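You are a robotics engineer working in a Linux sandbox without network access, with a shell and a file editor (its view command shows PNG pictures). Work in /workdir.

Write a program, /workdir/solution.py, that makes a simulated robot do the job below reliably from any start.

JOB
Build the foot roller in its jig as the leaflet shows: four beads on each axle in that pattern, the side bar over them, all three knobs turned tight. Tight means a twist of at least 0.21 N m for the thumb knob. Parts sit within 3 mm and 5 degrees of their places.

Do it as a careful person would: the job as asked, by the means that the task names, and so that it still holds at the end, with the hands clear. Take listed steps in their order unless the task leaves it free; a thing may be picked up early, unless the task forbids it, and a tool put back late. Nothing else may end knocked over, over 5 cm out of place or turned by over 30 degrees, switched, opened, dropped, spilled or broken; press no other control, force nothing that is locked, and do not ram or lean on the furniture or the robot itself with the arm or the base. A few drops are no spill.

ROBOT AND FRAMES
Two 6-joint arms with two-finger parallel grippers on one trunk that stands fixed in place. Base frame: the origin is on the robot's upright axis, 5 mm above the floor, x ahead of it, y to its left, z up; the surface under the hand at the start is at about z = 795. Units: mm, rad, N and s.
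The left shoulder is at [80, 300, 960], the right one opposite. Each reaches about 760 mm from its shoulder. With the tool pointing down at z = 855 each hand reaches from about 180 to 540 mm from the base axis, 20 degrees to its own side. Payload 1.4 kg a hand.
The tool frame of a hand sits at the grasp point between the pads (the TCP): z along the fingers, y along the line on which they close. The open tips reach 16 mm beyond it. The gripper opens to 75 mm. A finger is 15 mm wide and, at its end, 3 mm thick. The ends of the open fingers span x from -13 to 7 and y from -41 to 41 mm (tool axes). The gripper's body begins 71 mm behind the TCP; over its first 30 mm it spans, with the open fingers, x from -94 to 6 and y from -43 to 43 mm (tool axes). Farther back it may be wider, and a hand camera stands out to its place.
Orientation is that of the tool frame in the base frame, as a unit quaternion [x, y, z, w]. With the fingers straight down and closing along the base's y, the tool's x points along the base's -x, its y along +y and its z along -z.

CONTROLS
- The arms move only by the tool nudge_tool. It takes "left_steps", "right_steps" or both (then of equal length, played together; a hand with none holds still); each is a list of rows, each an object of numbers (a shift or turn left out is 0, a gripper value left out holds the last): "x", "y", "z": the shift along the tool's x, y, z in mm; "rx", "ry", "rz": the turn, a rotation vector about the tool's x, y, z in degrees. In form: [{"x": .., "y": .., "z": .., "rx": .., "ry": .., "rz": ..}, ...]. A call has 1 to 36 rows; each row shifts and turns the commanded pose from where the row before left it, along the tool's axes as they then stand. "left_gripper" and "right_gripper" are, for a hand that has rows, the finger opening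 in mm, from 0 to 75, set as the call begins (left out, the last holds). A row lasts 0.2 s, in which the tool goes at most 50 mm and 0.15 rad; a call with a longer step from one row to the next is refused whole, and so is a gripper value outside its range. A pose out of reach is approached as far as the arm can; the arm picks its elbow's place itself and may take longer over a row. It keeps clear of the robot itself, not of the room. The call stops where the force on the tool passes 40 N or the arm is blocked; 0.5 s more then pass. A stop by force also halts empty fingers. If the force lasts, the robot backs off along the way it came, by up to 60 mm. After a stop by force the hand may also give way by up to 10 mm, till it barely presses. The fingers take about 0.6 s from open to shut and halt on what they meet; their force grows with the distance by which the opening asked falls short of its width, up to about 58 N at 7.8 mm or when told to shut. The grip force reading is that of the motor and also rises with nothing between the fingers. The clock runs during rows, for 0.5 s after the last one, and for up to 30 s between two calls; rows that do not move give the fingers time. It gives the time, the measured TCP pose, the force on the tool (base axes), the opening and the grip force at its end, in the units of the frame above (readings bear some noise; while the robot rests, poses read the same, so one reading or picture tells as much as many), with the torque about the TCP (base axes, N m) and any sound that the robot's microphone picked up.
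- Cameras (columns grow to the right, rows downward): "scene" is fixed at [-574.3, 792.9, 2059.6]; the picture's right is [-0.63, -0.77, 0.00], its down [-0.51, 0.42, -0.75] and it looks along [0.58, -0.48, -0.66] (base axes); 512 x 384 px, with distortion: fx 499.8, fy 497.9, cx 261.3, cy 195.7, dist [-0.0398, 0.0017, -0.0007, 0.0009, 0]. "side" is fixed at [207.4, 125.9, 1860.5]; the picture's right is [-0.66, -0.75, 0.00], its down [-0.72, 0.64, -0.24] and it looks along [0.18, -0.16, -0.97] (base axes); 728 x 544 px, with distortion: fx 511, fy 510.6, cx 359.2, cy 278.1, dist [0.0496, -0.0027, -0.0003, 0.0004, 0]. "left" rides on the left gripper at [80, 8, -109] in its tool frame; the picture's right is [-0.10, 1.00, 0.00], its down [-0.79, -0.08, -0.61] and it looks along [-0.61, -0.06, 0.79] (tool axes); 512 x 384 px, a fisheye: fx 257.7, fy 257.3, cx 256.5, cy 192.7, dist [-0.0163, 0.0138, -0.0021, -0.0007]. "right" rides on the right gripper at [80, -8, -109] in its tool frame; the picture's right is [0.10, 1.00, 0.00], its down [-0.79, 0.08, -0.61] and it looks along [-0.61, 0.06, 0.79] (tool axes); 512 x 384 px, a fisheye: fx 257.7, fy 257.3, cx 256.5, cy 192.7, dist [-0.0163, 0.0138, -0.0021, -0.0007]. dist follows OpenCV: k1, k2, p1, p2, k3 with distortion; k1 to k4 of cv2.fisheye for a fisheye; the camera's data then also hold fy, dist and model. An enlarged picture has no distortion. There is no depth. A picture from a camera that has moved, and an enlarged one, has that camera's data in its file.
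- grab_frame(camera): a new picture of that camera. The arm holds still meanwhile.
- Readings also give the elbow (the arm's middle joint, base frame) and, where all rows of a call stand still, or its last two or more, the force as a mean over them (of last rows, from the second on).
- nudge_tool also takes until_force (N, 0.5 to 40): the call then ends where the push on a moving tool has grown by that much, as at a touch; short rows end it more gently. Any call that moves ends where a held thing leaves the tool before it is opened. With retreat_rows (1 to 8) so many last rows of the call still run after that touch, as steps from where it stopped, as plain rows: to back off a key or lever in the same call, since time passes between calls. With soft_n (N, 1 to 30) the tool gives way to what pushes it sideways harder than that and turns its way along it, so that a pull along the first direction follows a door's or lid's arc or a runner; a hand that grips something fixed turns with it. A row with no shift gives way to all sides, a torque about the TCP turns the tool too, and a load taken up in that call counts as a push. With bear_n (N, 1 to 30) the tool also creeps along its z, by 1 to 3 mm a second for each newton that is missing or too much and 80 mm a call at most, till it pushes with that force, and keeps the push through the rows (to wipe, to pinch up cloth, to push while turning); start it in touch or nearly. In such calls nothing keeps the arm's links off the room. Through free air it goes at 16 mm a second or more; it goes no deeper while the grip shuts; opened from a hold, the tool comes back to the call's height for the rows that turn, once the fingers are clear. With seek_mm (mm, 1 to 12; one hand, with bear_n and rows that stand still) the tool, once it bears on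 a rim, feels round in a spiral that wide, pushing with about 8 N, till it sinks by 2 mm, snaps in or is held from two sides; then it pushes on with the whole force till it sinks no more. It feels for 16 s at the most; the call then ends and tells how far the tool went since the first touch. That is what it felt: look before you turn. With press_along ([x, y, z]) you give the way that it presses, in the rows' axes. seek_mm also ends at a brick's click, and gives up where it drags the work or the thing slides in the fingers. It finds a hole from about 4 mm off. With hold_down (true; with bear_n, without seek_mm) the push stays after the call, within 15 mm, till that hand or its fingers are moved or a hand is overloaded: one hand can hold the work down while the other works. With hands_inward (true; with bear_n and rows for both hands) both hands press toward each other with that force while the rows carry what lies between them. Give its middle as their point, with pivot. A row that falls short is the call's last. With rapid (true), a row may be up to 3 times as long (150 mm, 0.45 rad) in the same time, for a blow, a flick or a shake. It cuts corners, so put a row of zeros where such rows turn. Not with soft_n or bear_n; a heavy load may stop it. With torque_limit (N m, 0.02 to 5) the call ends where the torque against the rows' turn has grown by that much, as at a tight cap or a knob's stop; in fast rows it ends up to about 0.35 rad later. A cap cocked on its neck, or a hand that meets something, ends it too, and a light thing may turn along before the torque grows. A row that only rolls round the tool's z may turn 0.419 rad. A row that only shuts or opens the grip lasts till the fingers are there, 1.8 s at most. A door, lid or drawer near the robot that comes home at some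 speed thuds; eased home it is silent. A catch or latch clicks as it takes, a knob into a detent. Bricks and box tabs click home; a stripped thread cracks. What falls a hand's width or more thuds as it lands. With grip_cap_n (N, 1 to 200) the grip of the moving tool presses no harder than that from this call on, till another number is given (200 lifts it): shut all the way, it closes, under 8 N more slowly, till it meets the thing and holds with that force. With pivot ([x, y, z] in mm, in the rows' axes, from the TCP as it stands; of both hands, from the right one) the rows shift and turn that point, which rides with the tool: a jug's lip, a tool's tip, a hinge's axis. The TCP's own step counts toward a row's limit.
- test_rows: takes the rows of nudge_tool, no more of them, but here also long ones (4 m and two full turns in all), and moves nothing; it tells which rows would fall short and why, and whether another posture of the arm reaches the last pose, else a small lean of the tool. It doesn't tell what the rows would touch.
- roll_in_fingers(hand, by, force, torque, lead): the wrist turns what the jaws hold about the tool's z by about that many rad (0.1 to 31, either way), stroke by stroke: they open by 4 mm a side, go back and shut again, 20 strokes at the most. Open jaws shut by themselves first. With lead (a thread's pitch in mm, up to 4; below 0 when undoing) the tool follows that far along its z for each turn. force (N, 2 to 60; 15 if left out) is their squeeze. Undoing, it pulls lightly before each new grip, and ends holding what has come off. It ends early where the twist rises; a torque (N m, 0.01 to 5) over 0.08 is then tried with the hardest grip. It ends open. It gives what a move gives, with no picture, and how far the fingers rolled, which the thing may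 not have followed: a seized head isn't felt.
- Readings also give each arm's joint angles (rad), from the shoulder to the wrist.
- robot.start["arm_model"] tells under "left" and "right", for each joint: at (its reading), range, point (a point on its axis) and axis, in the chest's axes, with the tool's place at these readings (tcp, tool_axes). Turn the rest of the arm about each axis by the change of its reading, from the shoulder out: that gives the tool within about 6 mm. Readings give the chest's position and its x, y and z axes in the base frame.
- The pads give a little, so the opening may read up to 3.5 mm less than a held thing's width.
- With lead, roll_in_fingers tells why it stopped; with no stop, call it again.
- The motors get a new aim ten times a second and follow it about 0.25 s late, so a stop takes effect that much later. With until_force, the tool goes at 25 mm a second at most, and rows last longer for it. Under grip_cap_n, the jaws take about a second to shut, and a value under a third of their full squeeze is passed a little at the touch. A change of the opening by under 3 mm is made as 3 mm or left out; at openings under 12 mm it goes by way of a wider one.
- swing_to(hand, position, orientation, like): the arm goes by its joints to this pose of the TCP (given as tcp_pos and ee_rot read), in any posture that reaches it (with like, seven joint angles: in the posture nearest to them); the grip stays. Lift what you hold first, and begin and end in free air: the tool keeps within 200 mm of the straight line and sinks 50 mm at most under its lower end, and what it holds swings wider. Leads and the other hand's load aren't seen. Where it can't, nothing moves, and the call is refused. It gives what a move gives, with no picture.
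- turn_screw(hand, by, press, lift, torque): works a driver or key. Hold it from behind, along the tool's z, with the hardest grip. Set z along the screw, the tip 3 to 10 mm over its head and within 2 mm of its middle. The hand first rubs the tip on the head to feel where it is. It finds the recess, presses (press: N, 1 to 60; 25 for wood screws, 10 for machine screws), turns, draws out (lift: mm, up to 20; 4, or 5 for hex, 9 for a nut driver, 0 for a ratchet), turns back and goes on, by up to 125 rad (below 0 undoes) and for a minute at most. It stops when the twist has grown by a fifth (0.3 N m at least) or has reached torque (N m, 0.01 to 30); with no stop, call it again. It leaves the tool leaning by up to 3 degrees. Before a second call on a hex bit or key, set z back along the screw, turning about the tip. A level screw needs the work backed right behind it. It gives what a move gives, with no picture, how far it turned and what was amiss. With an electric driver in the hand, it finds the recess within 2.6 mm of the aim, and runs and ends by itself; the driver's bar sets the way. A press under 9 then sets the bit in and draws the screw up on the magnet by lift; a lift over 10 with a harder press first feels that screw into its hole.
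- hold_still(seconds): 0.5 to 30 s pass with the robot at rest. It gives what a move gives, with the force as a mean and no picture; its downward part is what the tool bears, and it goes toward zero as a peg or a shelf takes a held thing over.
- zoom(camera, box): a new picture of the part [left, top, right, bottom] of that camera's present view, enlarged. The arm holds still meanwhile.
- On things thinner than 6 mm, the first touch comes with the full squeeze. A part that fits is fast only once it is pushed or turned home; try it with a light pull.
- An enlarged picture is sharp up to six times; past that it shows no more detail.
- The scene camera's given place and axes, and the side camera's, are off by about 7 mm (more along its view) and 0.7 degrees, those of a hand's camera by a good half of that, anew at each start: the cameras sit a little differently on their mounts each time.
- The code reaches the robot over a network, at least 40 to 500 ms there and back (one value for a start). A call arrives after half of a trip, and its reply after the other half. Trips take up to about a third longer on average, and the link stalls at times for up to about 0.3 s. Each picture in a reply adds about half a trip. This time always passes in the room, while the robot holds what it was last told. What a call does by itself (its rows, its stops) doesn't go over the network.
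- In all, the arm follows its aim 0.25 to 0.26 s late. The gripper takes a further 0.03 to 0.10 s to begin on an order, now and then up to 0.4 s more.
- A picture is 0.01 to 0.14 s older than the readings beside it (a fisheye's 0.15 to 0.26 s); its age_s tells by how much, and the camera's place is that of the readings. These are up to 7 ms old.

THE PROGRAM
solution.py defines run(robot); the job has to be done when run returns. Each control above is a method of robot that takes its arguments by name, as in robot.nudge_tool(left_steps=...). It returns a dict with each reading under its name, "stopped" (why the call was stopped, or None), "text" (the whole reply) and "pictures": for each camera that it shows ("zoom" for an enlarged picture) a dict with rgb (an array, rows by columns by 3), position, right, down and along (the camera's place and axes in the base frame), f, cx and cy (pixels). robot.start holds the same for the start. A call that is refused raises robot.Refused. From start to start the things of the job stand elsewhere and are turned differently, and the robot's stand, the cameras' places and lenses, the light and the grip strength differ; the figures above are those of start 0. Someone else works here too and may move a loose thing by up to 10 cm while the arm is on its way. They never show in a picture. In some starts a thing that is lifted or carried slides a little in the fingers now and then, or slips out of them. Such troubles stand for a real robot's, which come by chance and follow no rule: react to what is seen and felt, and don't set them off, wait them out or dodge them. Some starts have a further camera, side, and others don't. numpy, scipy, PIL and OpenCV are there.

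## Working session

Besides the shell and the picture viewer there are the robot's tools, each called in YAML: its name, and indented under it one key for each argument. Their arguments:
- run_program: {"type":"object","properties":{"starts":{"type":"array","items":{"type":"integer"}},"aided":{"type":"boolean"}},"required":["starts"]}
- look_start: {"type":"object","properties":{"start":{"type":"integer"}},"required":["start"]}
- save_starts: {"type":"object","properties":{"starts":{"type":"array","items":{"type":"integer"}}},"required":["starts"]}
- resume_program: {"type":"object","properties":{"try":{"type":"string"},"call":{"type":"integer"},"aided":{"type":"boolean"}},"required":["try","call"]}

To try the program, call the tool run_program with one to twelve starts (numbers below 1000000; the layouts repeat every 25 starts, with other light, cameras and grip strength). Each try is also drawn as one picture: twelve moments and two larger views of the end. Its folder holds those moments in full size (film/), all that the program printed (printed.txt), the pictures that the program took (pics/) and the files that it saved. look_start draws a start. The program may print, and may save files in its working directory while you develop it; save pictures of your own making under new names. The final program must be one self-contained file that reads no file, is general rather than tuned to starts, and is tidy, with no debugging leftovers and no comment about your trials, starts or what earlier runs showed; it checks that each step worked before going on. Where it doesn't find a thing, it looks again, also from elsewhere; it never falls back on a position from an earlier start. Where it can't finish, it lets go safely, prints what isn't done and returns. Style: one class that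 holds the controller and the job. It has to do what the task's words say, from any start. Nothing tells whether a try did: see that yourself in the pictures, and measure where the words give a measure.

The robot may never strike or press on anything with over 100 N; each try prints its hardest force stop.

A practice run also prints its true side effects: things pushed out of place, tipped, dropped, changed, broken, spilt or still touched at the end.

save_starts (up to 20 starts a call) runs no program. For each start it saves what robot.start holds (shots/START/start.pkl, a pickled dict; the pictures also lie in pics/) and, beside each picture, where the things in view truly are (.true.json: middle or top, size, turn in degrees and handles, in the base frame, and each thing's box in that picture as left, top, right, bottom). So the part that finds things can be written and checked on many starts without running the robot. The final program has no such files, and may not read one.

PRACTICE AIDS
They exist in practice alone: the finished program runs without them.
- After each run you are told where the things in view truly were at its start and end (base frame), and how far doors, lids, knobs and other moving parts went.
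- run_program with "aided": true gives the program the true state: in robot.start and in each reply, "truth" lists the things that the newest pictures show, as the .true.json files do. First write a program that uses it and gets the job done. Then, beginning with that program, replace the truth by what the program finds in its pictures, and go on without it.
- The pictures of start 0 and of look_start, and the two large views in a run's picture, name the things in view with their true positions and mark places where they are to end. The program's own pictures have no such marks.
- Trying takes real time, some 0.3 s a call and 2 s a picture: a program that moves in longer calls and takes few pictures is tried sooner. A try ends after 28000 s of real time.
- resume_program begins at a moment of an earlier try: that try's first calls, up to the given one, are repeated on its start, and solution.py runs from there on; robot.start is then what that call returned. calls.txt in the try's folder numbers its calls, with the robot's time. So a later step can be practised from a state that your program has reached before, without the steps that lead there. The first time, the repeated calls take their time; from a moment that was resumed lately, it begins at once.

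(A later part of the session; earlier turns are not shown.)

```bash
cd /workdir; cat src/f_job.py
```

```text
# ---------------------------------------------------------------- the job

# Where the left hand looks from at first (x, y, height over the table, heading, lean); the right one mirrors it.
SURVEY = [(330, 420, 155, 20, -10), (330, 300, 135, 70, -15), (480, 340, 130, 60, 0), (500, 330, 147, 0, 15),
          (505, 330, 130, -85, 0), (440, 320, 142, -60, -10), (300, 300, 135, 0, -15), (300, 160, 135, -80, -10),
          (290, 150, 145, -10, -10), (300, 60, 155, 0, 0), (360, 90, 215, -35, 40), (490, 70, 245, 15, 45),
          (480, 120, 245, -75, 45), (480, 130, 300, -15, 42), (565, 230, 215, -5, 28), (390, 200, 205, -15, 20),
          (330, 360, 190, -30, 20)]
TABLE_GUESS = 795
# How far a started knob still has to go down its thread, at 1 mm a turn.
THREAD = 5.6
# The leaflet's steps: each part, and its seat along the frame and over the lower bar.
LAYERS = [(SMOOTH, GROOVED), (GROOVED, KNOBBLY), (GROOVED, KNOBBLY), (SMOOTH, GROOVED)]
STEPS = ([(outer if x else middle, x, 13 + 26 * level)
          for level, (middle, outer) in enumerate(LAYERS) for x in sorted(AXLES, key=abs)]
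         + [(BAR, 0, SHOULDER + 8)] + [(KNOB, x, SHOULDER + 27.5) for x in sorted(AXLES, key=abs)])


class FootRollerJob:
    """Drives the two arms and builds the roller.

    A LookupError means that something is not where it was thought to be: the step begins again with a new look.
    A RuntimeError ends the job.
    """

    def __init__(self, robot):
        self.robot, self.reply = robot, robot.start
        self.arms = [make_arm(robot.start, name) for name in ("left", "right")]
        self.lenses = robot.start["pictures"]
        self.things, self.built, self.doubted, self.failed, self.close_views = [], [], [], [], []
        self.chance = np.random.default_rng(0)
        self.frame = self.clutter = None

    # ------------------------------------------------------------ moving

    def note(self, reply):
        self.reply = reply
        for arm in self.arms:
            joints = read_joints(arm, reply)
            arm.slack = np.clip(arm.slack + (joints - arm.joints) / 0.0026, -1, 1)
            arm.joints, arm.gap = joints, reply[arm.name + "_finger_gap"]

    def play(self, arm, aims, gap=None, **options):
        """Sends joint aims as rows; tells whether they all ran."""
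        if gap is not None:
            options[arm.name + "_gripper"] = float(gap)
        rows = []
        for goal in np.clip(aims, *(arm.limits + [0.004, -0.004]).T):
            for arm.aim in between(arm, arm.aim, goal, 46):
                command = chain(arm, arm.aim)[0]
                step, arm.command = inv(arm.command) @ command, command
                values = np.r_[step[:3, 3], rotvec(step[:3, :3]) / DEG].tolist()
                rows.append(dict(zip(("x", "y", "z", "rx", "ry", "rz"), values)))
        for first in range(0, len(rows), 36):
            self.note(self.robot.nudge_tool(**{arm.name + "_steps": rows[first:first + 36]}, **options))
            cut_short = self.reply["stopped"] or "out of reach" in self.reply["text"]
            if cut_short:
                arm.aim, arm.command = arm.joints, chain(arm, arm.joints)[0]
                self.anchor(arm)
            if arm.load and arm.gap < 10:
                lost, arm.load = arm.load, None
                raise LookupError(f"the {lost.shape.name} left the fingers")
            if cut_short:
                return False
        return True

    def anchor(self, arm):
        """Sets the arm's command anew where the arm is, as rows count from a command that a stop leaves unknown."""
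        aim = aim_for(arm, arm.joints, 0)
        command = chain(arm, aim)[0]
        with suppress(self.robot.Refused):
            self.note(self.robot.swing_to(hand=arm.name, position=command[:3, 3].tolist(),
                                          orientation=Rotation.from_matrix(command[:3, :3]).as_quat().tolist(),
                                          like=list(self.reply[arm.name + "_joint angles"])))
            arm.aim, arm.command = aim, command

    def relax(self, arm, rows, gap, **options):
        """Sets the fingers' opening, while the arm stays and no longer pushes against anything."""
        self.play(arm, [aim_for(arm, arm.joints, 0)] * rows, gap, **options)

    def partner(self, arm):
        return self.arms[arm is self.arms[0]]

    def room(self, arm=None, without=None):
        """What an arm has to keep clear of."""
        things = [thing for thing in self.things + self.built + [self.frame] if thing is not without]
        points = [apply(thing.pose, thing.shape.skin) for thing in things] + [self.clutter]
        points += [PEDESTAL + each.base * [1, 1, 0] for each in self.arms]
        if arm:
            other = self.partner(arm)
            forearm = limbs(other, other.joints)[8:]
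            points += [apply(tool_pose(other), HAND_SKIN)] + [forearm + 35 * way for way in (EX, -EX, EY, -EY, -EZ)]
        return Record(things=things, points=np.vstack(points), frame=self.frame, clutter=self.clutter,
                      load=arm and arm.load, failed=self.failed)

    def travel(self, arm, goal, gap=None):
        """Goes over whatever is in the way to a posture."""
        for _ in range(2):
            stops = route(self.room(arm), arm, goal, max(arm.gap, gap or 0))
            path, way, aims = [arm.joints], np.zeros(6), []
            for i, stop in enumerate(stops):
                path += between(arm, path[-1], stop, 40 if i < len(stops) - 3 else 18)
            for last, q in zip(path, path[1:]):
                way = np.clip(way + (q - last) / 0.01, -1, 1)
                aims.append(aim_for(arm, q, way))
            if self.play(arm, aims + 3 * aims[-1:], gap):
                self.anchor(arm)
                return
        raise LookupError(f"the {arm.name} arm is stopped on its way")

    def park(self, arm, make_way=False):
        """Takes an arm to its resting place, or higher up still to make way for the other one."""
        rest = arm.stations[-1] + make_way * np.array([0, -0.3, -0.15, 0.1, 0, 0])
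        if norm(arm.joints - rest) > 0.1:
            self.travel(arm, rest)

    def glide(self, arm, goal, pace, pivot=(0, 0, 0), press=0.0, rest=2):
        """Takes a point of the tool straight to where it is in the goal pose, so many mm a row."""
        handle = rigid(shift=pivot)
        start = tool_pose(arm) @ handle
        step = difference(goal @ handle, start)
        aims, last, way = [], arm.joints, np.zeros(6)
        for part in np.linspace(0, 1, int(max(norm(step[3:]), 150 * norm(step[:3])) / pace) + 2)[1:]:
            q = motor_joints(arm, stepped(start, part * step) @ inv(handle), arm.slack)
            way, last = np.clip(way + (q - last) / 0.003, -1, 1), q
            aims.append(aim_for(arm, q + arm.faults[3] * abs(way) * (np.sign(way) - arm.slack), way, press))
        self.play(arm, aims + aims[-1:] * rest)

    def settle(self, arm, goal, tolerance, pivot=(0, 0, 0), tries=10):
        """Inches toward a pose until the turn and a point's shift are within tolerance; tells whether they are."""
        handle, kick = rigid(shift=pivot), np.full(6, 1.3)
        for left in range(tries, -1, -1):
            miss = difference(goal @ handle, tool_pose(arm) @ handle) / tolerance
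            if abs(miss).max() < 1 or not left:
                return abs(miss).max() < 1
            start = arm.joints
            effects = joint_effects(arm, start, apply(chain(arm, start)[0], pivot)) / np.c_[tolerance]
            step = trim_step(effects, miss)
            way = np.sign(step)
            step += arm.faults[3] * abs(way) * (way - arm.slack)
            idle = 0.3 * arm.slack * (way == 0)
            if not self.play(arm, [aim_for(arm, start + step, way * push + idle) for push in (kick, 0.9)]):
                return False
            kick = np.where(way * (arm.joints - start) < 0.3 * abs(step), kick + 0.25, kick)
            kick = np.where(way * (arm.joints - start) > abs(step) + 0.003, kick - 0.2, kick)

    def sink(self, arm, depth, pace):
        """Lowers the hand from the shoulder alone, which keeps it true sideways."""
        start, shoulder = arm.joints, np.eye(6)[1]
        turn = -depth / joint_effects(arm, start, chain(arm, start)[0][:3, 3])[5, 1]
        turns = np.linspace(0, turn, int(depth / pace) + 2).tolist() + [turn]
        self.play(arm, [aim_for(arm, start + part * shoulder, shoulder) for part in turns])

    # ------------------------------------------------------------ looking

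    def look(self, arm, point=None, radius=30):
        """A view from an arm's camera: the wide one, or one enlarged round a point."""
        if point is None:
            picture = self.robot.grab_frame(camera=arm.name)["pictures"][arm.name]
        else:
            wide = make_view(self.lenses[arm.name], arm)
            half = np.clip(wide.focal[0] * np.arctan(radius / norm(point - wide.pose[:3, 3])), 43, 170)
            middle = np.clip(project(wide, point), half, np.array(wide.rgb.shape[1::-1]) - 1 - half)
            box = np.r_[middle - half, middle + half].astype(int).tolist()
            picture = self.robot.zoom(camera=arm.name, box=box)["pictures"]["zoom"]
        view = make_view(picture, arm)
        view.tones = tones_of(view.rgb, 0.6 if point is None else 1.1)
        view.open = np.pad(np.ones_like(view.rgb[4:-4, 4:-4, 0]), 4)
        view.hands = [(tool_pose(each), each.gap) for each in self.arms]
        if point is None or norm(point - view.pose[:3, 3]) > 260:
            mask_hand(view, camera_seat(arm), 2.5 if self.frame else 6)
        return view

    def first_tour(self, change):
        """Wide views of the table from places that are safe before anything is known."""
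        views = []
        for arm in self.arms:
            for station in arm.stations:
                self.play(arm, [station + [0.06 * change * arm.side, 0, 0, 0, 0, 0.25 * change]] * 6)
                views.append(self.look(arm))
        return views

    def tour(self):
        """Wide views of the table, each time from somewhat different places."""
        views, self.close_views = self.close_views, []
        for arm in self.arms:
            self.park_both()
            for station in arm.stations:
                station = np.clip(station + self.chance.uniform(-0.06, 0.06, 6), *arm.limits.T)
                if clearance(self.room(arm), arm, station, 0) > 25:
                    with suppress(LookupError):
                        self.travel(arm, station, 0)
                    views.append(self.look(arm))
        return views

    def survey(self):
        """Calibrates the arms on what they see of the table, and finds the frame and the parts."""
        for arm in self.arms:
            arm.stations = [solve_joints(arm, rigid(tool_turn(heading * DEG * arm.side, lean * DEG),
                                                    [x, y * arm.side, TABLE_GUESS + z]))
                            for x, y, z, heading, lean in SURVEY]
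            self.play(arm, [solve_joints(arm, shifted(arm.command, [-30, 20 * arm.side, 80]))], gap=0)
        taken = []
        for change in (0, 1, -1):
            taken += self.first_tour(change)
            spots, miss = calibrate(self.arms, taken)
            level = table_frame(spots, TABLE_GUESS)
            views = [moved(view, level) for view in taken]
            for arm, view in product(self.arms, views):
                if view.hand == arm.name:
                    view.hands = []
                    mask_hand(view, camera_seat(arm), 2.5)
            frame = find_frame(views)
            if miss < 0.003 and frame and frame.score > 0.33:
                break
        else:
            raise RuntimeError("the jig with the axles isn't found")
        for arm in self.arms:
            arm.level = level
        self.frame = levelled(frame)
        self.find_parts(views)
        self.clutter = find_clutter(apply(level, spots), self.frame, self.things)

    def find_parts(self, views):
        """Takes the likeliest finds for the parts that are still to be built in."""
        for view in views:
            mask_things(view, self.built)
        finds = find_small_parts(views, self.frame) + find_bars(views)
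        missing = self.sort_out(finds, views, 0.36)
        for shape, kinds in ((GROOVED, (GROOVED, KNOBBLY, SMOOTH)), (KNOB, (KNOB,))):
            if any(kind.name in missing for kind in kinds):
                finds += find_strays(views, self.frame, self.things + self.built + [self.frame], shape)
        self.sort_out(finds, views, 0.17)

    def credit(self, find):
        """How much a find counts: less far from the board, and less where a close look has shown nothing."""
        place = find.pose[:3, 3]
        return (np.interp(on_board(self.frame, place), [-250, -40], [0.75, 1])
                * 0.85 ** sum(norm(place - other) < 10 for other in self.doubted))

    def sort_out(self, finds, views, least):
        """Keeps as many finds of each kind as are needed, of those that count enough; names what is missing."""
        finds = [Record(shape=find.shape, pose=find.pose, merit=find.merit * self.credit(find)) for find in finds]
        missing, self.things = [shape.name for shape, _, _ in STEPS[len(self.built):]], []
        for find in distinct([find for find in finds if find.merit > least and plausible(find, views, self.frame)]):
            if find.shape.name in missing:
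                missing.remove(find.shape.name)
                self.things.append(levelled(find))
        return missing

    def post(self, arm, point, tools):
        """Brings a hand's camera to where it sees a point from the side, past the other hand in these poses."""
        post = vantage(self.room(arm), arm, point, self.partner(arm), tools)
        with suppress(LookupError):
            self.travel(arm, arm.stations[-1] if post is None else post)

    def views_at_frame(self, thing, margin):
        """Both cameras' enlarged views of a thing, their poses corrected by what is built."""
        views = [self.look(arm, thing.pose[:3, 3] - 10 * EZ, thing.shape.span + margin) for arm in self.arms]
        changes = [register(view, thing, [self.frame, *self.built]) for view in views]
        for view in views:
            view.hands = [(change @ tool, gap) for change, (tool, gap) in zip(changes, view.hands)]
        return views

    def see_load(self, arm, at_frame=True):
        """Finds where the held part is, as seen from the tool, and gives its pose; at the frame, by both cameras."""
        tool = tool_pose(arm)
        held = moved(arm.load, tool)
        if at_frame:
            views = self.views_at_frame(held, 10)
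        else:
            views = [self.look(arm, held.pose[:3, 3] - 10 * EZ, held.shape.span + 10)]
        found = fit_held(held, tool, views, self.built)
        if found.score > (0.25 if at_frame else 0.41):
            arm.load.pose = inv(tool) @ found.pose
        elif at_frame:
            raise LookupError(f"the {held.shape.name} can't be made out in the fingers")
        return tool @ arm.load.pose

    def height_of(self, part):
        """How far over its seat a part is seen on its axle; infinite if it isn't seen near it."""
        views = self.views_at_frame(part, 20)
        found = best_fit(part.shape, [shifted(part.pose, z * EZ) for z in (0, 5)], views, [0.01, 0.01, 0.003, 0.5, 0.5, 4],
                         (5, 4, 3, 2, 1.5, 1, 0.7), others=self.built)
        return (found.pose - part.pose)[2, 3] if found.score > 0.24 else np.inf

    def on_axle(self, part, expected):
        """Whether a part is seen on its seat, or a knob on its thread; in doubt, both cameras take a better look."""
        limit = 7.2 if part.shape is KNOB else 3
        if expected and abs(self.height_of(part)) < limit:
            return True
        self.park_both()
        for arm in self.arms:
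            self.post(arm, part.pose[:3, 3], [tool_pose(self.partner(arm))])
        return abs(self.height_of(part)) < limit

    # ------------------------------------------------------------ handling

    def park_both(self):
        for arm in sorted(self.arms, key=lambda arm: norm(arm.joints - arm.stations[-1])):
            self.park(arm)

    def take(self, grasp):
        """Picks a loose thing up, after a close look at it."""
        arm, thing, shape = grasp.arm, grasp.thing, grasp.thing.shape
        other = self.partner(arm)
        self.park(other, make_way=other.side * grasp.tool[1, 3] > 170)
        self.failed.append(grasp.tool)
        self.travel(arm, motor_joints(arm, shifted(grasp.tool, HOVER * grasp.up)), grasp.gap)
        view = self.look(arm, thing.pose[:3, 3], shape.span + 5)
        found = best_fit(shape, [thing.pose] + comb(shape, [thing.pose], level_shifts(16), [view]), [view],
                         [0.02, 0.02, 0.03, 4, 4, 1.5], (8, 6, 5, 4, 3, 2, 2), others=self.room(without=thing).things)
        shift = norm((found.pose - thing.pose)[:3, 3])
        if shift > 12 or found.score < 0.33 + 0.007 * shift:
            self.doubted.append(thing.pose[:3, 3])
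            self.close_views = [view]
            raise LookupError(f"the {shape.name} isn't where it was seen")
        tool = found.pose @ inv(thing.pose) @ grasp.tool
        self.glide(arm, shifted(tool, 4 * grasp.up), 8)
        self.settle(arm, tool, [0.035] * 3 + [1.5] * 3, tries=6)
        if norm((tool_pose(arm) - tool)[:3, 3]) < 7:
            self.relax(arm, 7, gap=0, grip_cap_n=shape.squeeze)
        if abs(arm.gap + 1 - grasp.width) > 4:
            self.release(arm, grasp.gap, HOVER * grasp.up)
            raise LookupError(f"the fingers missed the {shape.name}")
        self.failed.pop()
        arm.load = Record(shape=shape, pose=inv(tool_pose(arm)) @ found.pose, origin=grasp)
        if arm.load.pose[2, 2] > 0 and shape is not KNOB:
            arm.load.pose = arm.load.pose @ FLIP
        self.things = [each for each in self.things if each is not thing]
        self.glide(arm, shifted(tool, HOVER * grasp.up), 8, rest=3)
        self.see_load(arm, at_frame=False)

    def release(self, arm, gap, retreat):
        arm.load = None
        self.relax(arm, 4, gap=gap)
        self.glide(arm, shifted(tool_pose(arm), retreat), 8)

    def set_down(self, grasp):
        """Puts the held part on the table where a grasp has it."""
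        arm = grasp.arm
        grasp = grasp_of(self.room(), arm, grasp.thing, inv(arm.load.pose)) or grasp
        self.travel(arm, motor_joints(arm, shifted(grasp.tool, HOVER * grasp.up)))
        self.glide(arm, shifted(grasp.tool, 4 * EZ), 6)
        self.settle(arm, shifted(grasp.tool, 4 * EZ), [0.035] * 3 + [3, 3, 2])
        self.sink(arm, 7, 3)
        self.release(arm, grasp.gap, HOVER * grasp.up)
        self.things.append(grasp.thing)

    def next_move(self, shape, ways):
        """A lift that suits one of the ways; or else a lift and a drop that free such a part, or move a neighbour."""
        stock = [thing for thing in self.things if thing.shape is shape]
        crowd = [thing for thing in self.things for each in stock if thing is not each
                 and thing_distance(each, apply(thing.pose, thing.shape.skin)).min() < 45]
        for tight in (False, True):
            options = [Record(lift=grasp, drop=None, merit=grasp.merit + way.merit) for thing in stock for way in ways
                       if (grasp := grasp_of(self.room(without=thing), way.arm, thing, way.grip, tight))]
            for thing in stock:
                if not options or best_of(options).merit < 4:
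                    options += moves(self.room(without=thing), self.arms, thing, ways, tight)
            for thing in crowd if not options else []:
                options += moves(self.room(without=thing), self.arms, thing, [], tight)
            if options:
                return best_of(options)
        raise LookupError(f"no {shape.name} is seen where a hand can take it")

    def fetch(self, part):
        """Picks up a part so that it can go on its seat."""
        ways = holds(self.room(), self.arms, part)
        if not ways:
            raise RuntimeError(f"no hand reaches the seat of the {part.shape.name}")
        for _ in range(6):
            move = self.next_move(part.shape, ways)
            self.take(move.lift)
            if not move.drop:
                return
            self.set_down(move.drop)
            if move.drop.thing.pose[2, 2] < 0.99:
                self.find_parts(self.tour())
        raise LookupError(f"the {part.shape.name} doesn't come to lie as it is needed")

    def line_up(self, arm, goal, rounds):
        """Brings the held part to a pose at the frame, by what both cameras see."""
        shape = arm.load.shape
        for _ in range(rounds):
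            self.see_load(arm)
            before = arm.joints
            self.settle(arm, goal @ inv(arm.load.pose), shape.tolerance, apply(arm.load.pose, -shape.foot * EZ), 15)
            if arm.joints is before:
                return

    def stir(self, arm, goal):
        """Rubs the held part lightly round a pose until it drops."""
        height = tool_pose(arm)[2, 3]
        for i, radius in enumerate(np.linspace(0, 3.5, 9)):
            step = np.r_[0.004 * radius * (-1) ** i * EZ, radius * rot(1.7 * i * EZ)[:, 0]]
            self.glide(arm, stepped(goal, step) @ inv(arm.load.pose), 2, press=2.5, rest=0)
            if tool_pose(arm)[2, 3] < height - 7:
                return

    def enter(self, arm, way, gate):
        """Gets the held part past the height at which it could come to rest on the axle."""
        shape = arm.load.shape

        def through():
            return (self.see_load(arm) - way.goal)[2, 3] < gate - (1 if shape is KNOB else 5)

        for again, ahead in enumerate((0, 0, 1.5, -1.5, 0)):
            goal = shifted(way.goal, (gate + 4) * EZ + ahead * heading_of(tool_pose(arm)))
            self.line_up(arm, goal, 4 if again or shape is BAR or shape is KNOB else 1)
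            self.sink(arm, 16, 2)
            if through():
                return
            if shape is not KNOB:
                self.stir(arm, shifted(way.goal, (gate - 2) * EZ))
                if through():
                    return
            self.glide(arm, shifted(way.goal, (gate + 9) * EZ) @ inv(arm.load.pose), 3)
            if through():
                return
        raise LookupError(f"the {shape.name} doesn't go on its axle")

    def mount(self, part):
        """Puts the held part on its axle and lets go of it; a knob is started on its thread."""
        arm, shape = next(arm for arm in self.arms if arm.load), part.shape
        way = descent(self.room(), arm, part, inv(arm.load.pose))
        if not way:
            raise LookupError(f"the {shape.name} lies too far askew in the fingers")

        def tool_at(height):
            return shifted(way.goal, height * EZ) @ inv(arm.load.pose)

        self.travel(arm, motor_joints(arm, tool_at(way.top + 9)))
        self.post(self.partner(arm), apply(way.goal, (way.top / 2 - 8) * EZ),
                  [shifted(way.goal, height * EZ) @ rigid(rot(-EZ * turn)) @ way.grip
                   for height in (way.top, way.lowest) for turn in np.arange(0, way.sweep + 0.3, 0.4)])
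        self.anchor(arm)
        self.enter(arm, way, way.top)
        if shape is KNOB:
            self.twist(arm, way, way.sweep, press=2)
            self.release(arm, shape.width + 14, 12 * EZ)
            return
        if shape is not BAR:
            shoulder = way.top - (STUD_TOP - SHOULDER)
            self.glide(arm, tool_at(shoulder + 7), 4)
            self.enter(arm, way, shoulder)
        for press in (0.5, 2, 4):
            left = (shifted(part.pose, way.lowest * EZ) - tool_pose(arm) @ arm.load.pose)[:3, 3]
            if left[2] < -3:
                self.glide(arm, shifted(tool_pose(arm), left), 4, press=press)
        self.release(arm, shape.width + 10, (way.top + 9 - way.lowest) * EZ)

    def twist(self, arm, way, angle, press=1):
        """Turns the hand clockwise about an axle; gives the torque against it."""
        tool = tool_pose(arm)
        goal = way.goal @ rigid(rot(-EZ * angle), -EZ * angle / (2 * np.pi)) @ inv(way.goal) @ tool
        self.glide(arm, goal, 15, apply(inv(tool) @ way.goal, 10 * EZ), press)
        return self.reply[arm.name + "_ft_torque"][2]

    def tighten(self, part):
        """Turns a started knob down, stroke by stroke, until it twice resists firmly."""
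        way, height = stroke(self.room(), self.arms, part), min(self.height_of(part), THREAD)
        if not way:
            raise RuntimeError("no hand has room to turn the thumb knob")
        arm, wide, free, firm = way.arm, KNOB.width + 14, [], 0
        self.things.append(Record(shape=KNOB, pose=shifted(part.pose, height * EZ)))
        self.park(self.partner(arm))
        self.travel(arm, motor_joints(arm, shifted(way.goal, (way.top + 9) * EZ) @ way.grip), wide)
        self.things.pop()
        for count in range(1, 70):
            start = shifted(way.goal, max(height, 0) * EZ) @ way.grip
            self.glide(arm, start, 17, 5 * EZ)
            self.settle(arm, start, [0.04, 0.04, 0.15, 1.5, 1.5, 2], 5 * EZ)
            self.relax(arm, 4, gap=0, grip_cap_n=KNOB.squeeze)
            if abs(arm.gap - KNOB.width) > 5:
                self.release(arm, wide, 12 * EZ)
                raise LookupError("the fingers missed the thumb knob on its thread")
            pieces, limit = 1 if height > 0.9 else int(way.sweep / 0.35), np.median(free or [0.1]) + 0.4
            for _ in range(pieces):
                torque = self.twist(arm, way, way.sweep / pieces)
                firm = firm + 1 if torque > limit else firm
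                if torque > limit:
                    break
                free.append(torque)
                height -= way.sweep / pieces / (2 * np.pi)
            else:
                firm = 0
            self.relax(arm, 3, gap=wide)
            self.anchor(arm)
            if firm == 2:
                self.glide(arm, shifted(tool_pose(arm), (way.top + 9) * EZ), 8)
                if 1.5 < self.height_of(part) < way.top:
                    raise RuntimeError("the thumb knob jams before it is down")
                return
            if count % 5 == 0:
                seen = self.height_of(part)
                height = seen if seen < way.top else height
        raise RuntimeError("the thumb knob doesn't get tight")

    def put_back(self, arm):
        """Lifts the held part off the axles and puts it where it was; if it is caught on an axle, it is left there."""
        held = moved(arm.load, tool_pose(arm))
        skin = apply(inv(self.frame.pose) @ held.pose, held.shape.skin)
        if thing_distance(self.frame, held.pose[:3, 3]) < 25 and skin[:, 2].min() < STUD_TOP + 8:
            goal = shifted(tool_pose(arm), (STUD_TOP + 18 - skin[:, 2].min()) * EZ)
            self.glide(arm, goal, 4)
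            if (goal - tool_pose(arm))[2, 3] > 11:
                self.release(arm, held.shape.width + 10, (goal - tool_pose(arm))[:3, 3])
                return
        self.set_down(arm.load.origin)

    def let_go(self):
        """Puts back what a hand still holds, and draws both hands back."""
        for arm in self.arms:
            if arm.load:
                try:
                    self.put_back(arm)
                except LookupError as trouble:
                    if arm.load:
                        raise
                    print(f"While it was put back, {trouble}.")
        self.park_both()

    def attempt(self, action, part):
        try:
            action(part)
            return True
        except LookupError as trouble:
            print(f"Looking again, as {trouble}.")
            self.let_go()
            return False

    def finish(self, part, expected):
        """Makes sure that a part is on its axle, and turns a knob tight; tells whether that is done."""
        for again in range(3):
            if not self.on_axle(part, expected and not again):
                return False
            if part.shape is not KNOB or self.attempt(self.tighten, part):
                return True
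        return False

    def add(self, part):
        """Does one step of the leaflet."""
        brought = False
        for _ in range(8):
            held = self.attempt(self.fetch, part)
            brought |= held
            if brought and self.finish(part, held and self.attempt(self.mount, part)):
                self.built.append(part)
                return
            self.find_parts(self.tour())
        raise RuntimeError(f"the {part.shape.name} could not be put in its place")

    def build(self):
        troubles = LookupError, RuntimeError, ValueError, self.robot.Refused
        try:
            self.survey()
            for shape, x, z in STEPS[len(self.built):]:
                self.add(Record(shape=shape, pose=self.frame.pose @ rigid(shift=(x, 0, z))))
            self.park_both()
            print("The foot roller is built and its three knobs are tight.")
        except troubles as trouble:
            missing = ", ".join(shape.name for shape, _, _ in STEPS[len(self.built):])
            print(f"Stopping, as {trouble}. Not yet built in: {missing or 'nothing'}.")
            if self.frame:
                with suppress(*troubles):
                    self.let_go()


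def run(robot):
    FootRollerJob(robot).build()
```

```bash
cd /workdir; sed -n 205,285p runs/037_start110/log.txt | cut -c1-260; ls runs/037_start110 | head -60
```

```text
[498 941] CK STEP 12 side bar t=1819
[498 941] take left B(416,11,24 t0) lean 50 head -90 merit 10.8
[506 964]   settle True 2 [0.0 0.7 -0.3 | -0.9 0.0 -0.7]
[509 969]   fit@509 see_load 0.47 [0.1 -0.4 -0.0 | 0.1 -0.7 0.8]
[509 969]   fit@503 take 0.86 [-0.5 -0.1 -0.2 | 0.3 -1.3 0.6]
[509 969]  gap 54.6 load [0.2 -1.4 179.7 | 8.1 0.4 -1.2]
[513 981]  way lean 50 head -91 2 eye [262. -57. 243.]
[516 982]   fit@515 see_load 0.44 [0.3 0.3 -0.7 | 0.3 0.5 -1.6] [ -0.2  -2.7 155.2] [ 1.   0.7 -1.5  1.6 -0.4 -1.7]
[518 986]   settle True 2 [0.5 1.0 -0.1 | 0.3 -0.2 -0.6]
[520 986]   fit@519 see_load 0.36 [0.6 -0.2 1.5 | 2.0 -0.2 -1.3] [ -0.5  -2.4 140.1] [ 1.2 -0.4  0.7  1.4 -0.4 -1.7]
[526 996]   settle True 6 [0.5 0.1 -0.0 | 0.2 -0.4 1.5]
[528 996]   fit@527 see_load 0.37 [0.2 0.0 0.6 | 0.8 0.0 -0.1] [ -0.5  -1.  143.4] [ 0.7 -0.6  0.7  1.5 -0.4 -1.8]
[533 1004]   settle True 5 [0.6 0.3 -0.2 | 0.4 -0.1 1.7]
[535 1004]   fit@534 see_load 0.46 [-0.6 0.4 -1.4 | -1.9 0.2 1.3] [  0.    1.5 145. ] [ 1.  -0.2 -1.2  1.4 -0.4 -1.7]
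[536 1008]   settle True 1 [0.3 0.8 0.1 | 0.4 0.2 -0.8]
[537 1011]   sink 4.2 [-5.1, 0.8, 0.6]
[539 1011]   fit@538 see_load 0.45 [-0.6 -0.4 -0.9 | -0.8 1.0 0.7] [  0.3  -2.3 137.7] [ 1.5  1.3 -1.1  1.3 -0.3 -1.6]
[548 1023]   stir 9 [0.0 -1.3 1.5 | 2.0 0.7 0.5]
[550 1023]   fit@549 see_load 0.47 [0.0 -0.2 -0.7 | -0.7 -1.4 -0.2] [ -0.4  -3.7 138.1] [ 1.7  0.1 -1.1  1.3 -0.3 -1.6]
[553 1027]   fit@552 see_load 0.47 [-0.0 0.5 0.7 | 0.8 0.9 -0.5] [  0.   -2.5 146.7] [ 1.5  1.1 -1.7  1.1 -0.2 -1.5]
[555 1027]   fit@554 see_load 0.46 [0.1 0.1 0.0 | 0.1 0.1 0.0] [  0.2  -2.6 146.7] [ 1.6  1.2 -1.5  1.5 -0.2 -1.8]
[564 1040]   settle True 9 [0.3 0.4 0.0 | 0.3 -0.3 1.7]
[566 1040]   fit@565 see_load 0.34 [0.0 0.7 -0.4 | -1.3 0.1 1.3] [ -0.3   0.9 144.9] [ 1.3 -0.4  0.6  1.6 -0.3 -1.8]
[575 1053]   settle True 9 [0.3 0.8 -0.1 | -0.5 0.1 -0.6]
[577 1053]   fit@576 see_load 0.32 [0.1 -0.2 -0.6 | -0.7 0.2 0.2] [  0.3   1.1 141.6] [ 1.4 -0.3  0.6  1.  -0.3 -1.5]
[578 1058]   settle True 1 [0.3 0.7 -0.0 | 0.5 -0.7 0.2]
[580 1058]   fit@579 see_load 0.34 [-0.3 -0.7 0.1 | -0.7 -0.0 -0.1] [ -0.7   0.1 142.1] [ 0.5 -0.2  0.4  1.4 -0.2 -1.6]
[583 1064]   settle True 3 [0.5 0.6 -0.1 | 0.0 -0.2 -1.0]
[584 1067]   sink 2.6 [-4.1, 2.5, 1.5]
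[586 1067]   fit@585 see_load 0.46 [-0.7 0.3 1.5 | 3.4 0.0 -0.9] [ -1.3  -6.4 137.5] [ 1.4  1.3 -1.   1.2 -0.2 -1.6]
[595 1080]   stir 9 [-0.0 -2.1 -0.8 | -1.6 1.5 0.8]
[597 1080]   fit@596 see_load 0.47 [0.1 -0.4 -1.1 | -1.5 -1.2 -0.3] [ -1.   -3.5 138. ] [ 1.5  0.3 -1.1  1.2 -0.3 -1.5]
[600 1084]   fit@599 see_load 0.45 [0.1 0.5 0.3 | 0.3 0.5 -0.3] [ -0.6  -2.3 147.9] [ 1.4  0.8 -1.2  1.7 -0.2 -1.7]
[602 1084]   fit@601 see_load 0.45 [-0.0 -0.0 -0.0 | -0.0 -0.1 -0.0] [ -0.7  -2.2 147.9] [ 1.3  0.9 -1.2  1.4 -0.2 -1.6]
[614 1102]   settle True 12 [0.1 0.7 0.1 | 0.6 -0.4 0.4]
[616 1102]   fit@615 see_load 0.45 [-0.7 0.0 0.1 | 0.4 0.8 0.3] [ -1.   -1.1 142.7] [ 1.6  1.4 -1.6  1.3 -0.3 -1.6]
[622 1110]   settle True 6 [0.4 0.9 -0.1 | 0.7 -0.2 -1.1]
[624 1110]   fit@623 see_load 0.31 [0.5 -0.2 -1.7 | -3.3 -0.1 0.9] [ -1.8   2.5 141.7] [ 1.4 -0.5  0.4  1.5 -0.2 -1.8]
[633 1123]   settle True 9 [0.6 0.7 -0.0 | 0.4 -0.6 -0.3]
[635 1123]   fit@634 see_load 0.43 [-1.0 -0.1 0.8 | 0.9 -0.5 -0.9] [ -2.6  -1.4 140.8] [ 1.   0.3 -1.3  1.2 -0.3 -1.6]
[650 1141]   settle False 15 [0.2 0.3 -0.3 | 6.4 -3.1 -4.0]
[651 1144]   sink 1.4 [-5.2, 2.0, 1.2]
[653 1144]   fit@652 see_load 0.42 [-0.1 0.6 -0.0 | 1.1 1.8 0.7] [ -5.3 -11.  137.3] [ 0.5 -0.5 -1.4  0.9 -0.2 -1.5]
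[662 1159]   stir 9 [-0.1 -1.6 1.0 | -5.8 4.1 0.6]
[664 1159]   fit@663 see_load 0.48 [-0.0 -1.0 -1.9 | -3.1 -1.6 0.5] [ -2.8  -2.2 138.5] [ 1.4  0.4 -0.8  1.4 -0.2 -1.7]
[667 1164]   fit@666 see_load 0.45 [0.5 0.5 1.3 | 1.9 0.0 -1.0] [ -2.3  -3.8 148.5] [ 1.7  0.4 -1.4  1.5 -0.2 -1.7]
[669 1164]   fit@668 see_load 0.45 [0.1 0.0 0.4 | 0.0 0.3 -0.1] [ -2.   -3.7 148.4] [ 1.2  0.8 -1.4  1.6 -0.2 -1.8]
[677 1177]   settle True 8 [0.7 0.6 -0.2 | -0.1 -0.0 0.5]
[679 1177]   fit@678 see_load 0.43 [-0.6 -0.0 -0.7 | -1.2 0.1 -0.1] [  1.5   1.3 142.4] [ 0.7  1.1 -2.1  1.2 -0.3 -1.5]
[679 1177]   settle True 0 [0.3 0.6 -0.3 | -0.5 0.0 0.2]
[680 1182]   sink 5.0 [-1.4, 0.5, -0.2]
[682 1182]   fit@681 see_load 0.45 [0.3 -0.3 -0.6 | -0.0 0.1 1.3] [ -0.6  -3.2 138.5] [ 1.7  1.  -0.5  1.4 -0.2 -1.7]
[691 1195]   stir 9 [-0.6 -0.7 1.6 | -0.1 0.9 -0.3]
[693 1195]   fit@692 see_load 0.46 [-0.4 -0.2 -0.9 | -1.2 -0.7 0.0] [ -0.4  -2.  138.2] [ 1.5  0.1 -1.1  1.3 -0.2 -1.6]
[696 1199]   fit@695 see_load 0.45 [0.2 0.5 1.0 | 1.1 1.0 -0.5] [  0.2  -3.1 148.1] [ 1.4  1.2 -1.4  1.6 -0.2 -1.7]
[698 1199]   fit@697 see_load 0.46 [0.4 0.1 0.8 | 0.8 0.1 -0.4] [  0.3  -2.6 148.1] [ 1.1  1.3 -1.4  1.5 -0.3 -1.7]
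[703 1209]   settle True 5 [0.4 1.0 -0.3 | 0.1 -0.2 -2.0]
[705 1209]   fit@704 see_load 0.30 [0.5 -0.1 -2.1 | -2.7 -0.7 1.3] [ -0.9   2.5 141.3] [ 1.3 -0.4  0.7  1.4 -0.2 -1.7]
[720 1228]   settle False 15 [0.4 0.4 -0.2 | -1.0 0.7 7.1]
[722 1228]   fit@721 see_load 0.43 [-0.0 0.5 0.9 | 0.5 0.4 1.8] [  1.    0.4 150.9] [ 1.5  1.8 -1.5  1.6 -0.3 -1.7]
[729 1238]   settle True 7 [0.3 0.9 -0.3 | -0.6 0.3 -0.8]
[731 1238]   fit@730 see_load 0.33 [0.9 -0.5 0.1 | -0.9 -0.6 0.3] [ -0.4   1.4 141.5] [ 1.5 -0.7  0.2  1.5 -0.3 -1.7]
[746 1256]   settle False 15 [0.3 0.1 -0.2 | 0.0 -0.4 7.4]
[747 1259]   sink 11.7 [-3.6, 0.5, -1.1]
[749 1259]   fit@748 see_load 0.45 [-1.1 0.6 -0.0 | 1.0 -0.1 0.3] [ -1.9  -4.2 138. ] [ 1.6  1.2 -0.8  1.5 -0.2 -1.6]
[758 1272]   stir 9 [-0.1 -2.8 0.5 | 0.7 0.7 0.4]
[760 1272]   fit@759 see_load 0.44 [-0.0 -0.4 -1.6 | -2.1 -0.6 0.1] [ -1.8  -3.  138.6] [ 1.7  0.5 -0.7  1.5 -0.3 -1.6]
[763 1276]   fit@762 see_load 0.42 [0.1 0.5 1.5 | 2.1 0.3 -0.5] [ -0.9  -3.5 155.2] [ 1.6  0.7 -1.2  1.6 -0.3 -1.7]
[763 1276] PRINT Looking again, as the side bar doesn't go on its axle.
[763 1276] set_down B(416,11,24 t0)
[764 1281] TEXT left hand out of reach, approached as far as the arm can: row 13 (row 13: the arm would meet the other arm; short by 10.0 mm and 0.0 rad)
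[765 1282] TEXT left hand out of reach, approached as far as the arm can: row 1 (row 1: the arm would meet the other arm; short by 16.0 mm and 0.052 rad)
[765 1282] PRINT Stopping, as the left arm is stopped on its way. Not yet built in: side bar, thumb knob, thumb knob, thumb knob.
[765 1282] set_down B(416,11,24 t0)
[766 1283] TEXT left hand out of reach, approached as far as the arm can: row 1 (row 1: the arm would meet the other arm; short by 16.0 mm and 0.052 rad)
[767 1284] TEXT left hand out of reach, approached as far as the arm can: row 1 (row 1: the arm would meet the other arm; short by 17.0 mm and 0.052 rad)
[767 1284] END t=2692
calls.txt
ck_105.pkl
ck_139.pkl
ck_182.pkl
ck_216.pkl
ck_249.pkl
ck_282.pkl
ck_316.pkl
ck_350.pkl
ck_381.pkl
ck_418.pkl
ck_451.pkl
ck_498.pkl
ck_70.pkl
data.pkl
film
film.png
log.txt
pics
printed.txt
solution.py
views.pkl
```

```bash
cd /workdir; cat src/e_plan.py
```

```text
# ---------------------------------------------------------------- planning

LEANS = (0, 15, 30, 35, 40, 45, 50, 55, 60, 65)
HOVER = 55
# How far each joint usually lands from where a small step should take it.
JOINT_SCATTER = np.array([1.6, 4, 6, 4, 3, 3]) / 1000


def clearance(room, arm, q, gap):
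    """How far the hand, its load and the forearm stay from everything in the room."""
    q = true_joints(arm, q, np.zeros(6))
    tool, links = shoulder_seat(arm) @ chain(arm, q)[0], limbs(arm, q)[8:]
    local = apply(inv(tool), room.points[norm(room.points - apply(tool, -70 * EZ)) < 220])
    least = hand_distance(local, gap, 3).min(initial=60)
    if room.load:
        least = min(least, thing_distance(room.load, local).min(initial=60))
    body = apply(tool, hand_outline(gap)[8:])
    tall = room.points[room.points[:, 2] > links[:, 2].min() - 70][::4]
    return min(least, np.min(body[:, 2] - floor_at(room.frame, body)) - 2, norm(tall[:, None] - links).min(initial=200) - 42)


def posture_cost(arm, q):
    """Grows as joints near their limits, as the arm straightens and as it reaches across."""
    return (20 * np.sum(np.maximum(0.25 - joint_room(arm, q), 0)) + 0.7 * (abs(q[4]) + abs(q[5]))
            + 4 * max(abs(q[0]) - 0.8, 0))


def grip_at(shape, lean):
    """Where the tool is, in a part's own axes, when it holds the part."""
    turn = tool_turn(0, lean * DEG)
    return rigid(turn, shape.waist * EZ - 5 * turn[:, 2])


def all_grips(shape):
    """Grips across the width at any lean and, for a small part, the one across its two ends."""
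    reach = 180 if shape is KNOB else 90
    grips = [grip_at(shape, lean) for lean in range(-reach, reach, 10)]
    return grips if shape is BAR else grips + [rigid(rot(EX * np.pi / 2), 5 * EY)]


def behind_beam(arm, tool, thing):
    """Whether the beam under the robot's shoulders hides a thing from the hand's camera."""
    ray = np.linspace(thing.pose[:3, 3] - 15 * EX, (tool @ arm.mount)[:3, 3], 20)
    return np.any((ray[:, 0] < arm.base[0] + 110) & (ray[:, 2] < 65))


def grasp_of(room, arm, thing, grip, tight=False):
    """The best pose in which an arm can take a thing with that grip, or set it down; None if there is none.

    In a tight place the fingers open less, grip higher up and may brush what is beside the thing.
    Clutter gets a wide berth, as only some of its points are known.
    """
    shape, options = thing.shape, []
    width = shape.width if abs(grip[2, 1]) < 0.7 else 2 * shape.foot
    gap, least_rise, margin = (width + 9, 4, -1) if tight else (width + 14, 0, 2)
    for tool in thing.pose @ np.array(shape.turns) @ grip:
        if tool[2, 2] > -0.2 or abs(tool[2, 1]) > 0.55:
            continue
        up, tips = unit(EZ - tool[2, 1] * tool[:3, 1]), apply(tool, hand_outline(gap)[:8])
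        rise = max(np.max(floor_at(room.frame, tips) + 3.5 - tips[:, 2]) / up[2], least_rise)
        tool, spare = shifted(tool, rise * up), 12
        for height in (0, 20, HOVER):
            q = posture_for(arm, shifted(tool, height * up)) if rise < shape.leeway else None
            spare = -9 if q is None else min(spare, clearance(room, arm, q, gap))
            if spare < margin:
                break
        else:
            repeats = sum(norm(difference(tool, other) / np.repeat([0.5, 30], 3)) < 1 for other in room.failed)
            crowding = 40 - hand_distance(apply(inv(tool), room.clutter), gap).min(initial=40)
            doubt = 7 * repeats ** 2 + crowding ** 2 / 80 + 120 * behind_beam(arm, shifted(tool, HOVER * up), thing)
            options.append(Record(arm=arm, thing=thing, grip=grip, tool=tool, up=up, width=width, gap=gap,
                                  merit=spare - 0.7 * rise - 10 * abs(tool[2, 1]) - posture_cost(arm, q) - doubt))
    return best_of(options)


def heading_of(tool):
    return unit(np.cross(tool[:3, 1], EZ))


def goals_of(part, grip):
    """The poses in which a part may come down its axle, and what speaks against each.

    The bar may come with its far end raised, which takes less reach; it levels out on the studs.
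    """
    for goal, pitch in product(part.pose @ np.array(part.shape.turns[:len(SPINS)]),
                               range(0, 18, 2) if part.shape is BAR else [0]):
        hinge = rigid(shift=goal[:3, 3] + AXLES[0] * heading_of(goal @ grip) - part.shape.foot * EZ)
        yield hinge @ rigid(rot(-pitch * DEG * (goal @ grip)[:3, 1])) @ inv(hinge) @ goal, 1.5 * pitch


def descents(room, arm, part, grip):
    """For each goal of a held part, the way down its axle and how low it gets; None where there is no way."""
    shape, ways = part.shape, []
    top = room.frame.pose[2, 3] + STUD_TOP + shape.foot - part.pose[2, 3]
    needed = np.clip(top - 44, 0, 57)
    lookout = unit((part.pose[:3, 3] - arm.base * [1, -1, 1]) * [1, 1, 0])
    for goal, drawback in goals_of(part, grip):
        lowest, strain = np.inf, 0
        for height in np.linspace(top + 9, 0, int(top / 9) + 2):
            q = posture_for(arm, shifted(goal, height * EZ) @ grip)
            spare = -1 if q is None else clearance(room, arm, q, shape.width + 10)
            if spare < 3:
                break
            lowest, strain = height, max(strain, posture_cost(arm, q) + (height >= needed) * max(8 - spare, 0))
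        drawback += (6 * (heading_of(goal @ grip) @ lookout) ** 2 + 15 * max(grip[2, 2] + 0.72, 0)
                     + (lowest / 24) ** 2 + (grip[0, 3] / 25) ** 2)
        ways.append(Record(arm=arm, grip=grip, goal=goal, top=top, lowest=lowest, sweep=0, strain=strain,
                           merit=-strain - drawback) if lowest <= needed else None)
    return ways


def sweeps(ways, steps):
    """Those of a knob's ways from which the hand can turn on clockwise by so many steps."""
    for first in range(len(ways)):
        stretch = (ways + ways)[first:first + steps + 1]
        if all(stretch):
            way, strain = stretch[0], max(each.strain for each in stretch)
            merit = way.merit + way.strain - strain + 5 * steps
            yield Record(**vars(way) | dict(sweep=steps * SPIN, strain=strain, merit=merit))


def descent(room, arm, part, grip):
    ways = descents(room, arm, part, grip)
    return best_of([*sweeps(ways, 7), *sweeps(ways, 5)] if part.shape is KNOB else filter(None, ways))


def holds(room, arms, part):
    """For each arm and grip that can bring a part to its seat, the best way down; merits count from the best of all.

    The bar may be held nearer to one end, which takes less reach.
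    """
    grips = [shifted(grip_at(part.shape, lean), -back * EX) for lean in LEANS
             for back in ((0, 25, 50) if part.shape is BAR else [0])]
    ways = list(filter(None, (descent(room, arm, part, grip) for arm in arms for grip in grips)))
    return [Record(**vars(way) | dict(merit=way.merit - best_of(ways).merit)) for way in ways]


def stroke(room, arms, part):
    """The way to turn a knob that gets far at a time without strain."""
    strokes = [way for arm in arms for lean in (30, 40, 50, 55)
               for ways in [descents(room, arm, part, grip_at(KNOB, lean))]
               for steps in range(4, 15) for way in sweeps(ways, steps)]
    return max(strokes, key=lambda way: way.sweep / SPIN - 1.5 * way.strain, default=None)


def free_spots(room, arm, count):
    """Spots on the board that are far from everything and in easy reach."""
    spots = GROUND[::20, ::20][on_board(room.frame, GROUND[::20, ::20]) > 40] + BOARD * EZ
    free = np.minimum(norm(spots[:, None, :2] - room.points[::5, :2]).min(axis=1), 80)
    return spots[np.argsort(0.15 * abs(norm((spots - arm.base)[:, :2]) - 380) - free)[:count]]


def moves(room, arms, thing, ways, tight):
    """Ways to put a thing down where it can be taken in one of the ways, or at least stands more upright."""
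    shape, options = thing.shape, []
    lifts = [list(filter(None, (grasp_of(room, arm, thing, grip, tight) for grip in all_grips(shape)))) for arm in arms]
    for tilt in shape.tilts:
        for own in filter(None, lifts):
            for spot in free_spots(room, own[0].arm, 4 if tilt else 20):
                for rest, spin in product(lying_at(shape, spot, [tilt], 8), SPINS[:18 if shape is BAR else 1:3]):
                    place = Record(shape=shape, pose=rest @ spin)
                    if thing_distance(place, room.points).min() > 12:
                        options += moves_to(room, place, own, ways)
        if options and best_of(options).merit > -50:
            break
    return options


def moves_to(room, place, lifts, ways):
    pairs = [(lift, drop) for lift in lifts if (drop := grasp_of(room, lift.arm, place, lift.grip))]
    rest = place.pose
    if 0.85 < rest[2, 2] < 0.99:
        rest = rigid(shift=(*rest[:2, 3], BOARD + place.shape.foot))
    onward = [grasp.merit + way.merit for way in ways
              if pairs and (grasp := grasp_of(room, way.arm, Record(shape=place.shape, pose=rest), way.grip))]
    if ways and not onward and rest[2, 2] < lifts[0].thing.pose[2, 2] + 0.05:
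        return []
    gain = max(onward, default=-100 if ways else 12) + 20 * (rest[2, 2] - 1)
    return [Record(lift=lift, drop=drop, merit=gain + lift.merit + drop.merit / 2 - 20) for lift, drop in pairs]


def between(arm, start, goal, reach):
    """Postures from start to goal, so close that the tool goes about that far from one to the next."""
    poses = [chain(arm, q)[0] for q in np.linspace(start, goal, 5)]
    steps = 4 * np.array([difference(a, b) for a, b in zip(poses, poses[1:])])
    count = max(333 * norm(steps[:, :3]).max(), norm(steps[:, 3:]).max()) / reach
    return list(np.linspace(start, goal, int(count) + 2)[1:])


def route(room, arm, goal, gap):
    """Postures that lead to a goal: well clear of everything, no higher than need be and without tipping the load."""
    direct = [arm.joints] + between(arm, arm.joints, goal, 25)
    poses = [chain(arm, q)[0] for q in direct]
    ends = [(poses[i], clearance(room, arm, direct[i], gap)) for i in (0, -1)]
    levels = [end[2, 3] for end, _ in ends]
    heights = np.unique(np.r_[levels, np.arange(min(levels), 340 - arm.level[2, 3], 25)])
    places, postures, costs = [], [], []
    for i, (pose, upright) in enumerate(zip(poses, unit(np.linspace(poses[0][2, :3], poses[-1][2, :3], len(poses))))):
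        tipped = pose[:3, :3] @ upright
        turn = rot(unit(np.cross(tipped, EZ)) * angle_between(tipped, EZ)) @ pose[:3, :3]
        wanted = min([25] + [spare - 3 + 0.4 * norm((pose - end)[:2, 3]) for end, spare in ends])
        for j, height in enumerate(heights):
            q = solve_joints(arm, rigid(turn, (*pose[:2, 3], height)))
            places.append((i, j))
            postures.append(np.clip(q, *arm.limits.T))
            costs.append(max(wanted - clearance(room, arm, postures[-1], gap), 0) ** 2 / 10
                         + 10 * max(0.03 - joint_room(arm, q).min(), 0) + (height - heights[0]) / 5000 + 0.001)
    places, postures = np.array(places), np.array(postures)
    links = (norm(places[:, None] - places) < 1.5) * (norm(postures[:, None] - postures) + costs)
    first, last = np.searchsorted(heights, levels) + [0, len(places) - len(heights)]
    onward = sparse.csgraph.dijkstra(links, indices=last, return_predecessors=True)[1]
    path = [first]
    while path[-1] != last:
        path.append(onward[path[-1]])
    return postures[path[1:]]


def trim_step(effects, miss):
    """The joint step that best removes a small miss; as joints stick and slip, few of them take part."""
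    options = []
    for used in product((0, 1), repeat=6):
        part = effects * used
        step = np.linalg.solve(part.T @ part + 100 * np.eye(6), part.T @ miss)
        options.append((10 * np.sum((miss - part @ step) ** 4) + np.sum((part * JOINT_SCATTER) ** 2), step))
    return min(options[1:], key=lambda each: each[0])[1]


def vantage(room, arm, point, other, tools):
    """A posture from which an arm's camera sees a point from the side, past the other arm with its hand in these poses."""
    blockers = np.vstack([apply(tool, HAND_SKIN) for tool in tools])
    neighbour = np.vstack([limbs(other, motor_joints(other, tool)) for tool in tools])
    seat, rival, options = camera_seat(arm), heading_of(tools[0]), []
    for heading, lean, aside, away in product(range(-120, 121, 20), (0, 15, 30, 45, 60), (-0.5, 0, 0.5),
                                              (220, 280, 340, 400)):
        turn = tool_turn(heading * DEG, lean * DEG)
        sight = turn @ seat[:3, :3] @ unit(np.array([aside, -0.33, 1]))
        q = posture_for(arm, rigid(turn, point - away * sight - turn @ seat[:3, 3]), margin=0.1)
        if q is not None:
            level = unit(sight * [1, 1, 0])
            poor = 10 * (level @ rival) ** 2 + 6 * (level @ room.frame.pose[:3, 0]) ** 8 + abs(lean - 40) / 20
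            options.append((away / 60 + poor + posture_cost(arm, q) / 2, q, sight))
    for _, q, sight in sorted(options, key=lambda each: each[0]):
        ray = point - sight * np.c_[40:200:10]
        apart = (norm(blockers[:, None] - apply(true_pose(arm, q, arm.slack), HAND_SKIN)).min() > 70
                 and norm(neighbour[:, None] - limbs(arm, q)).min() > 140)
        hidden = norm(blockers[:, None] - ray[3:]).min() < 18 or any(
            thing_distance(thing, ray).min() < 10 for thing in room.things if thing.shape is KNOB)
        if apart and not hidden and clearance(room, arm, q, 0) > 40:
            return q
    return None
```

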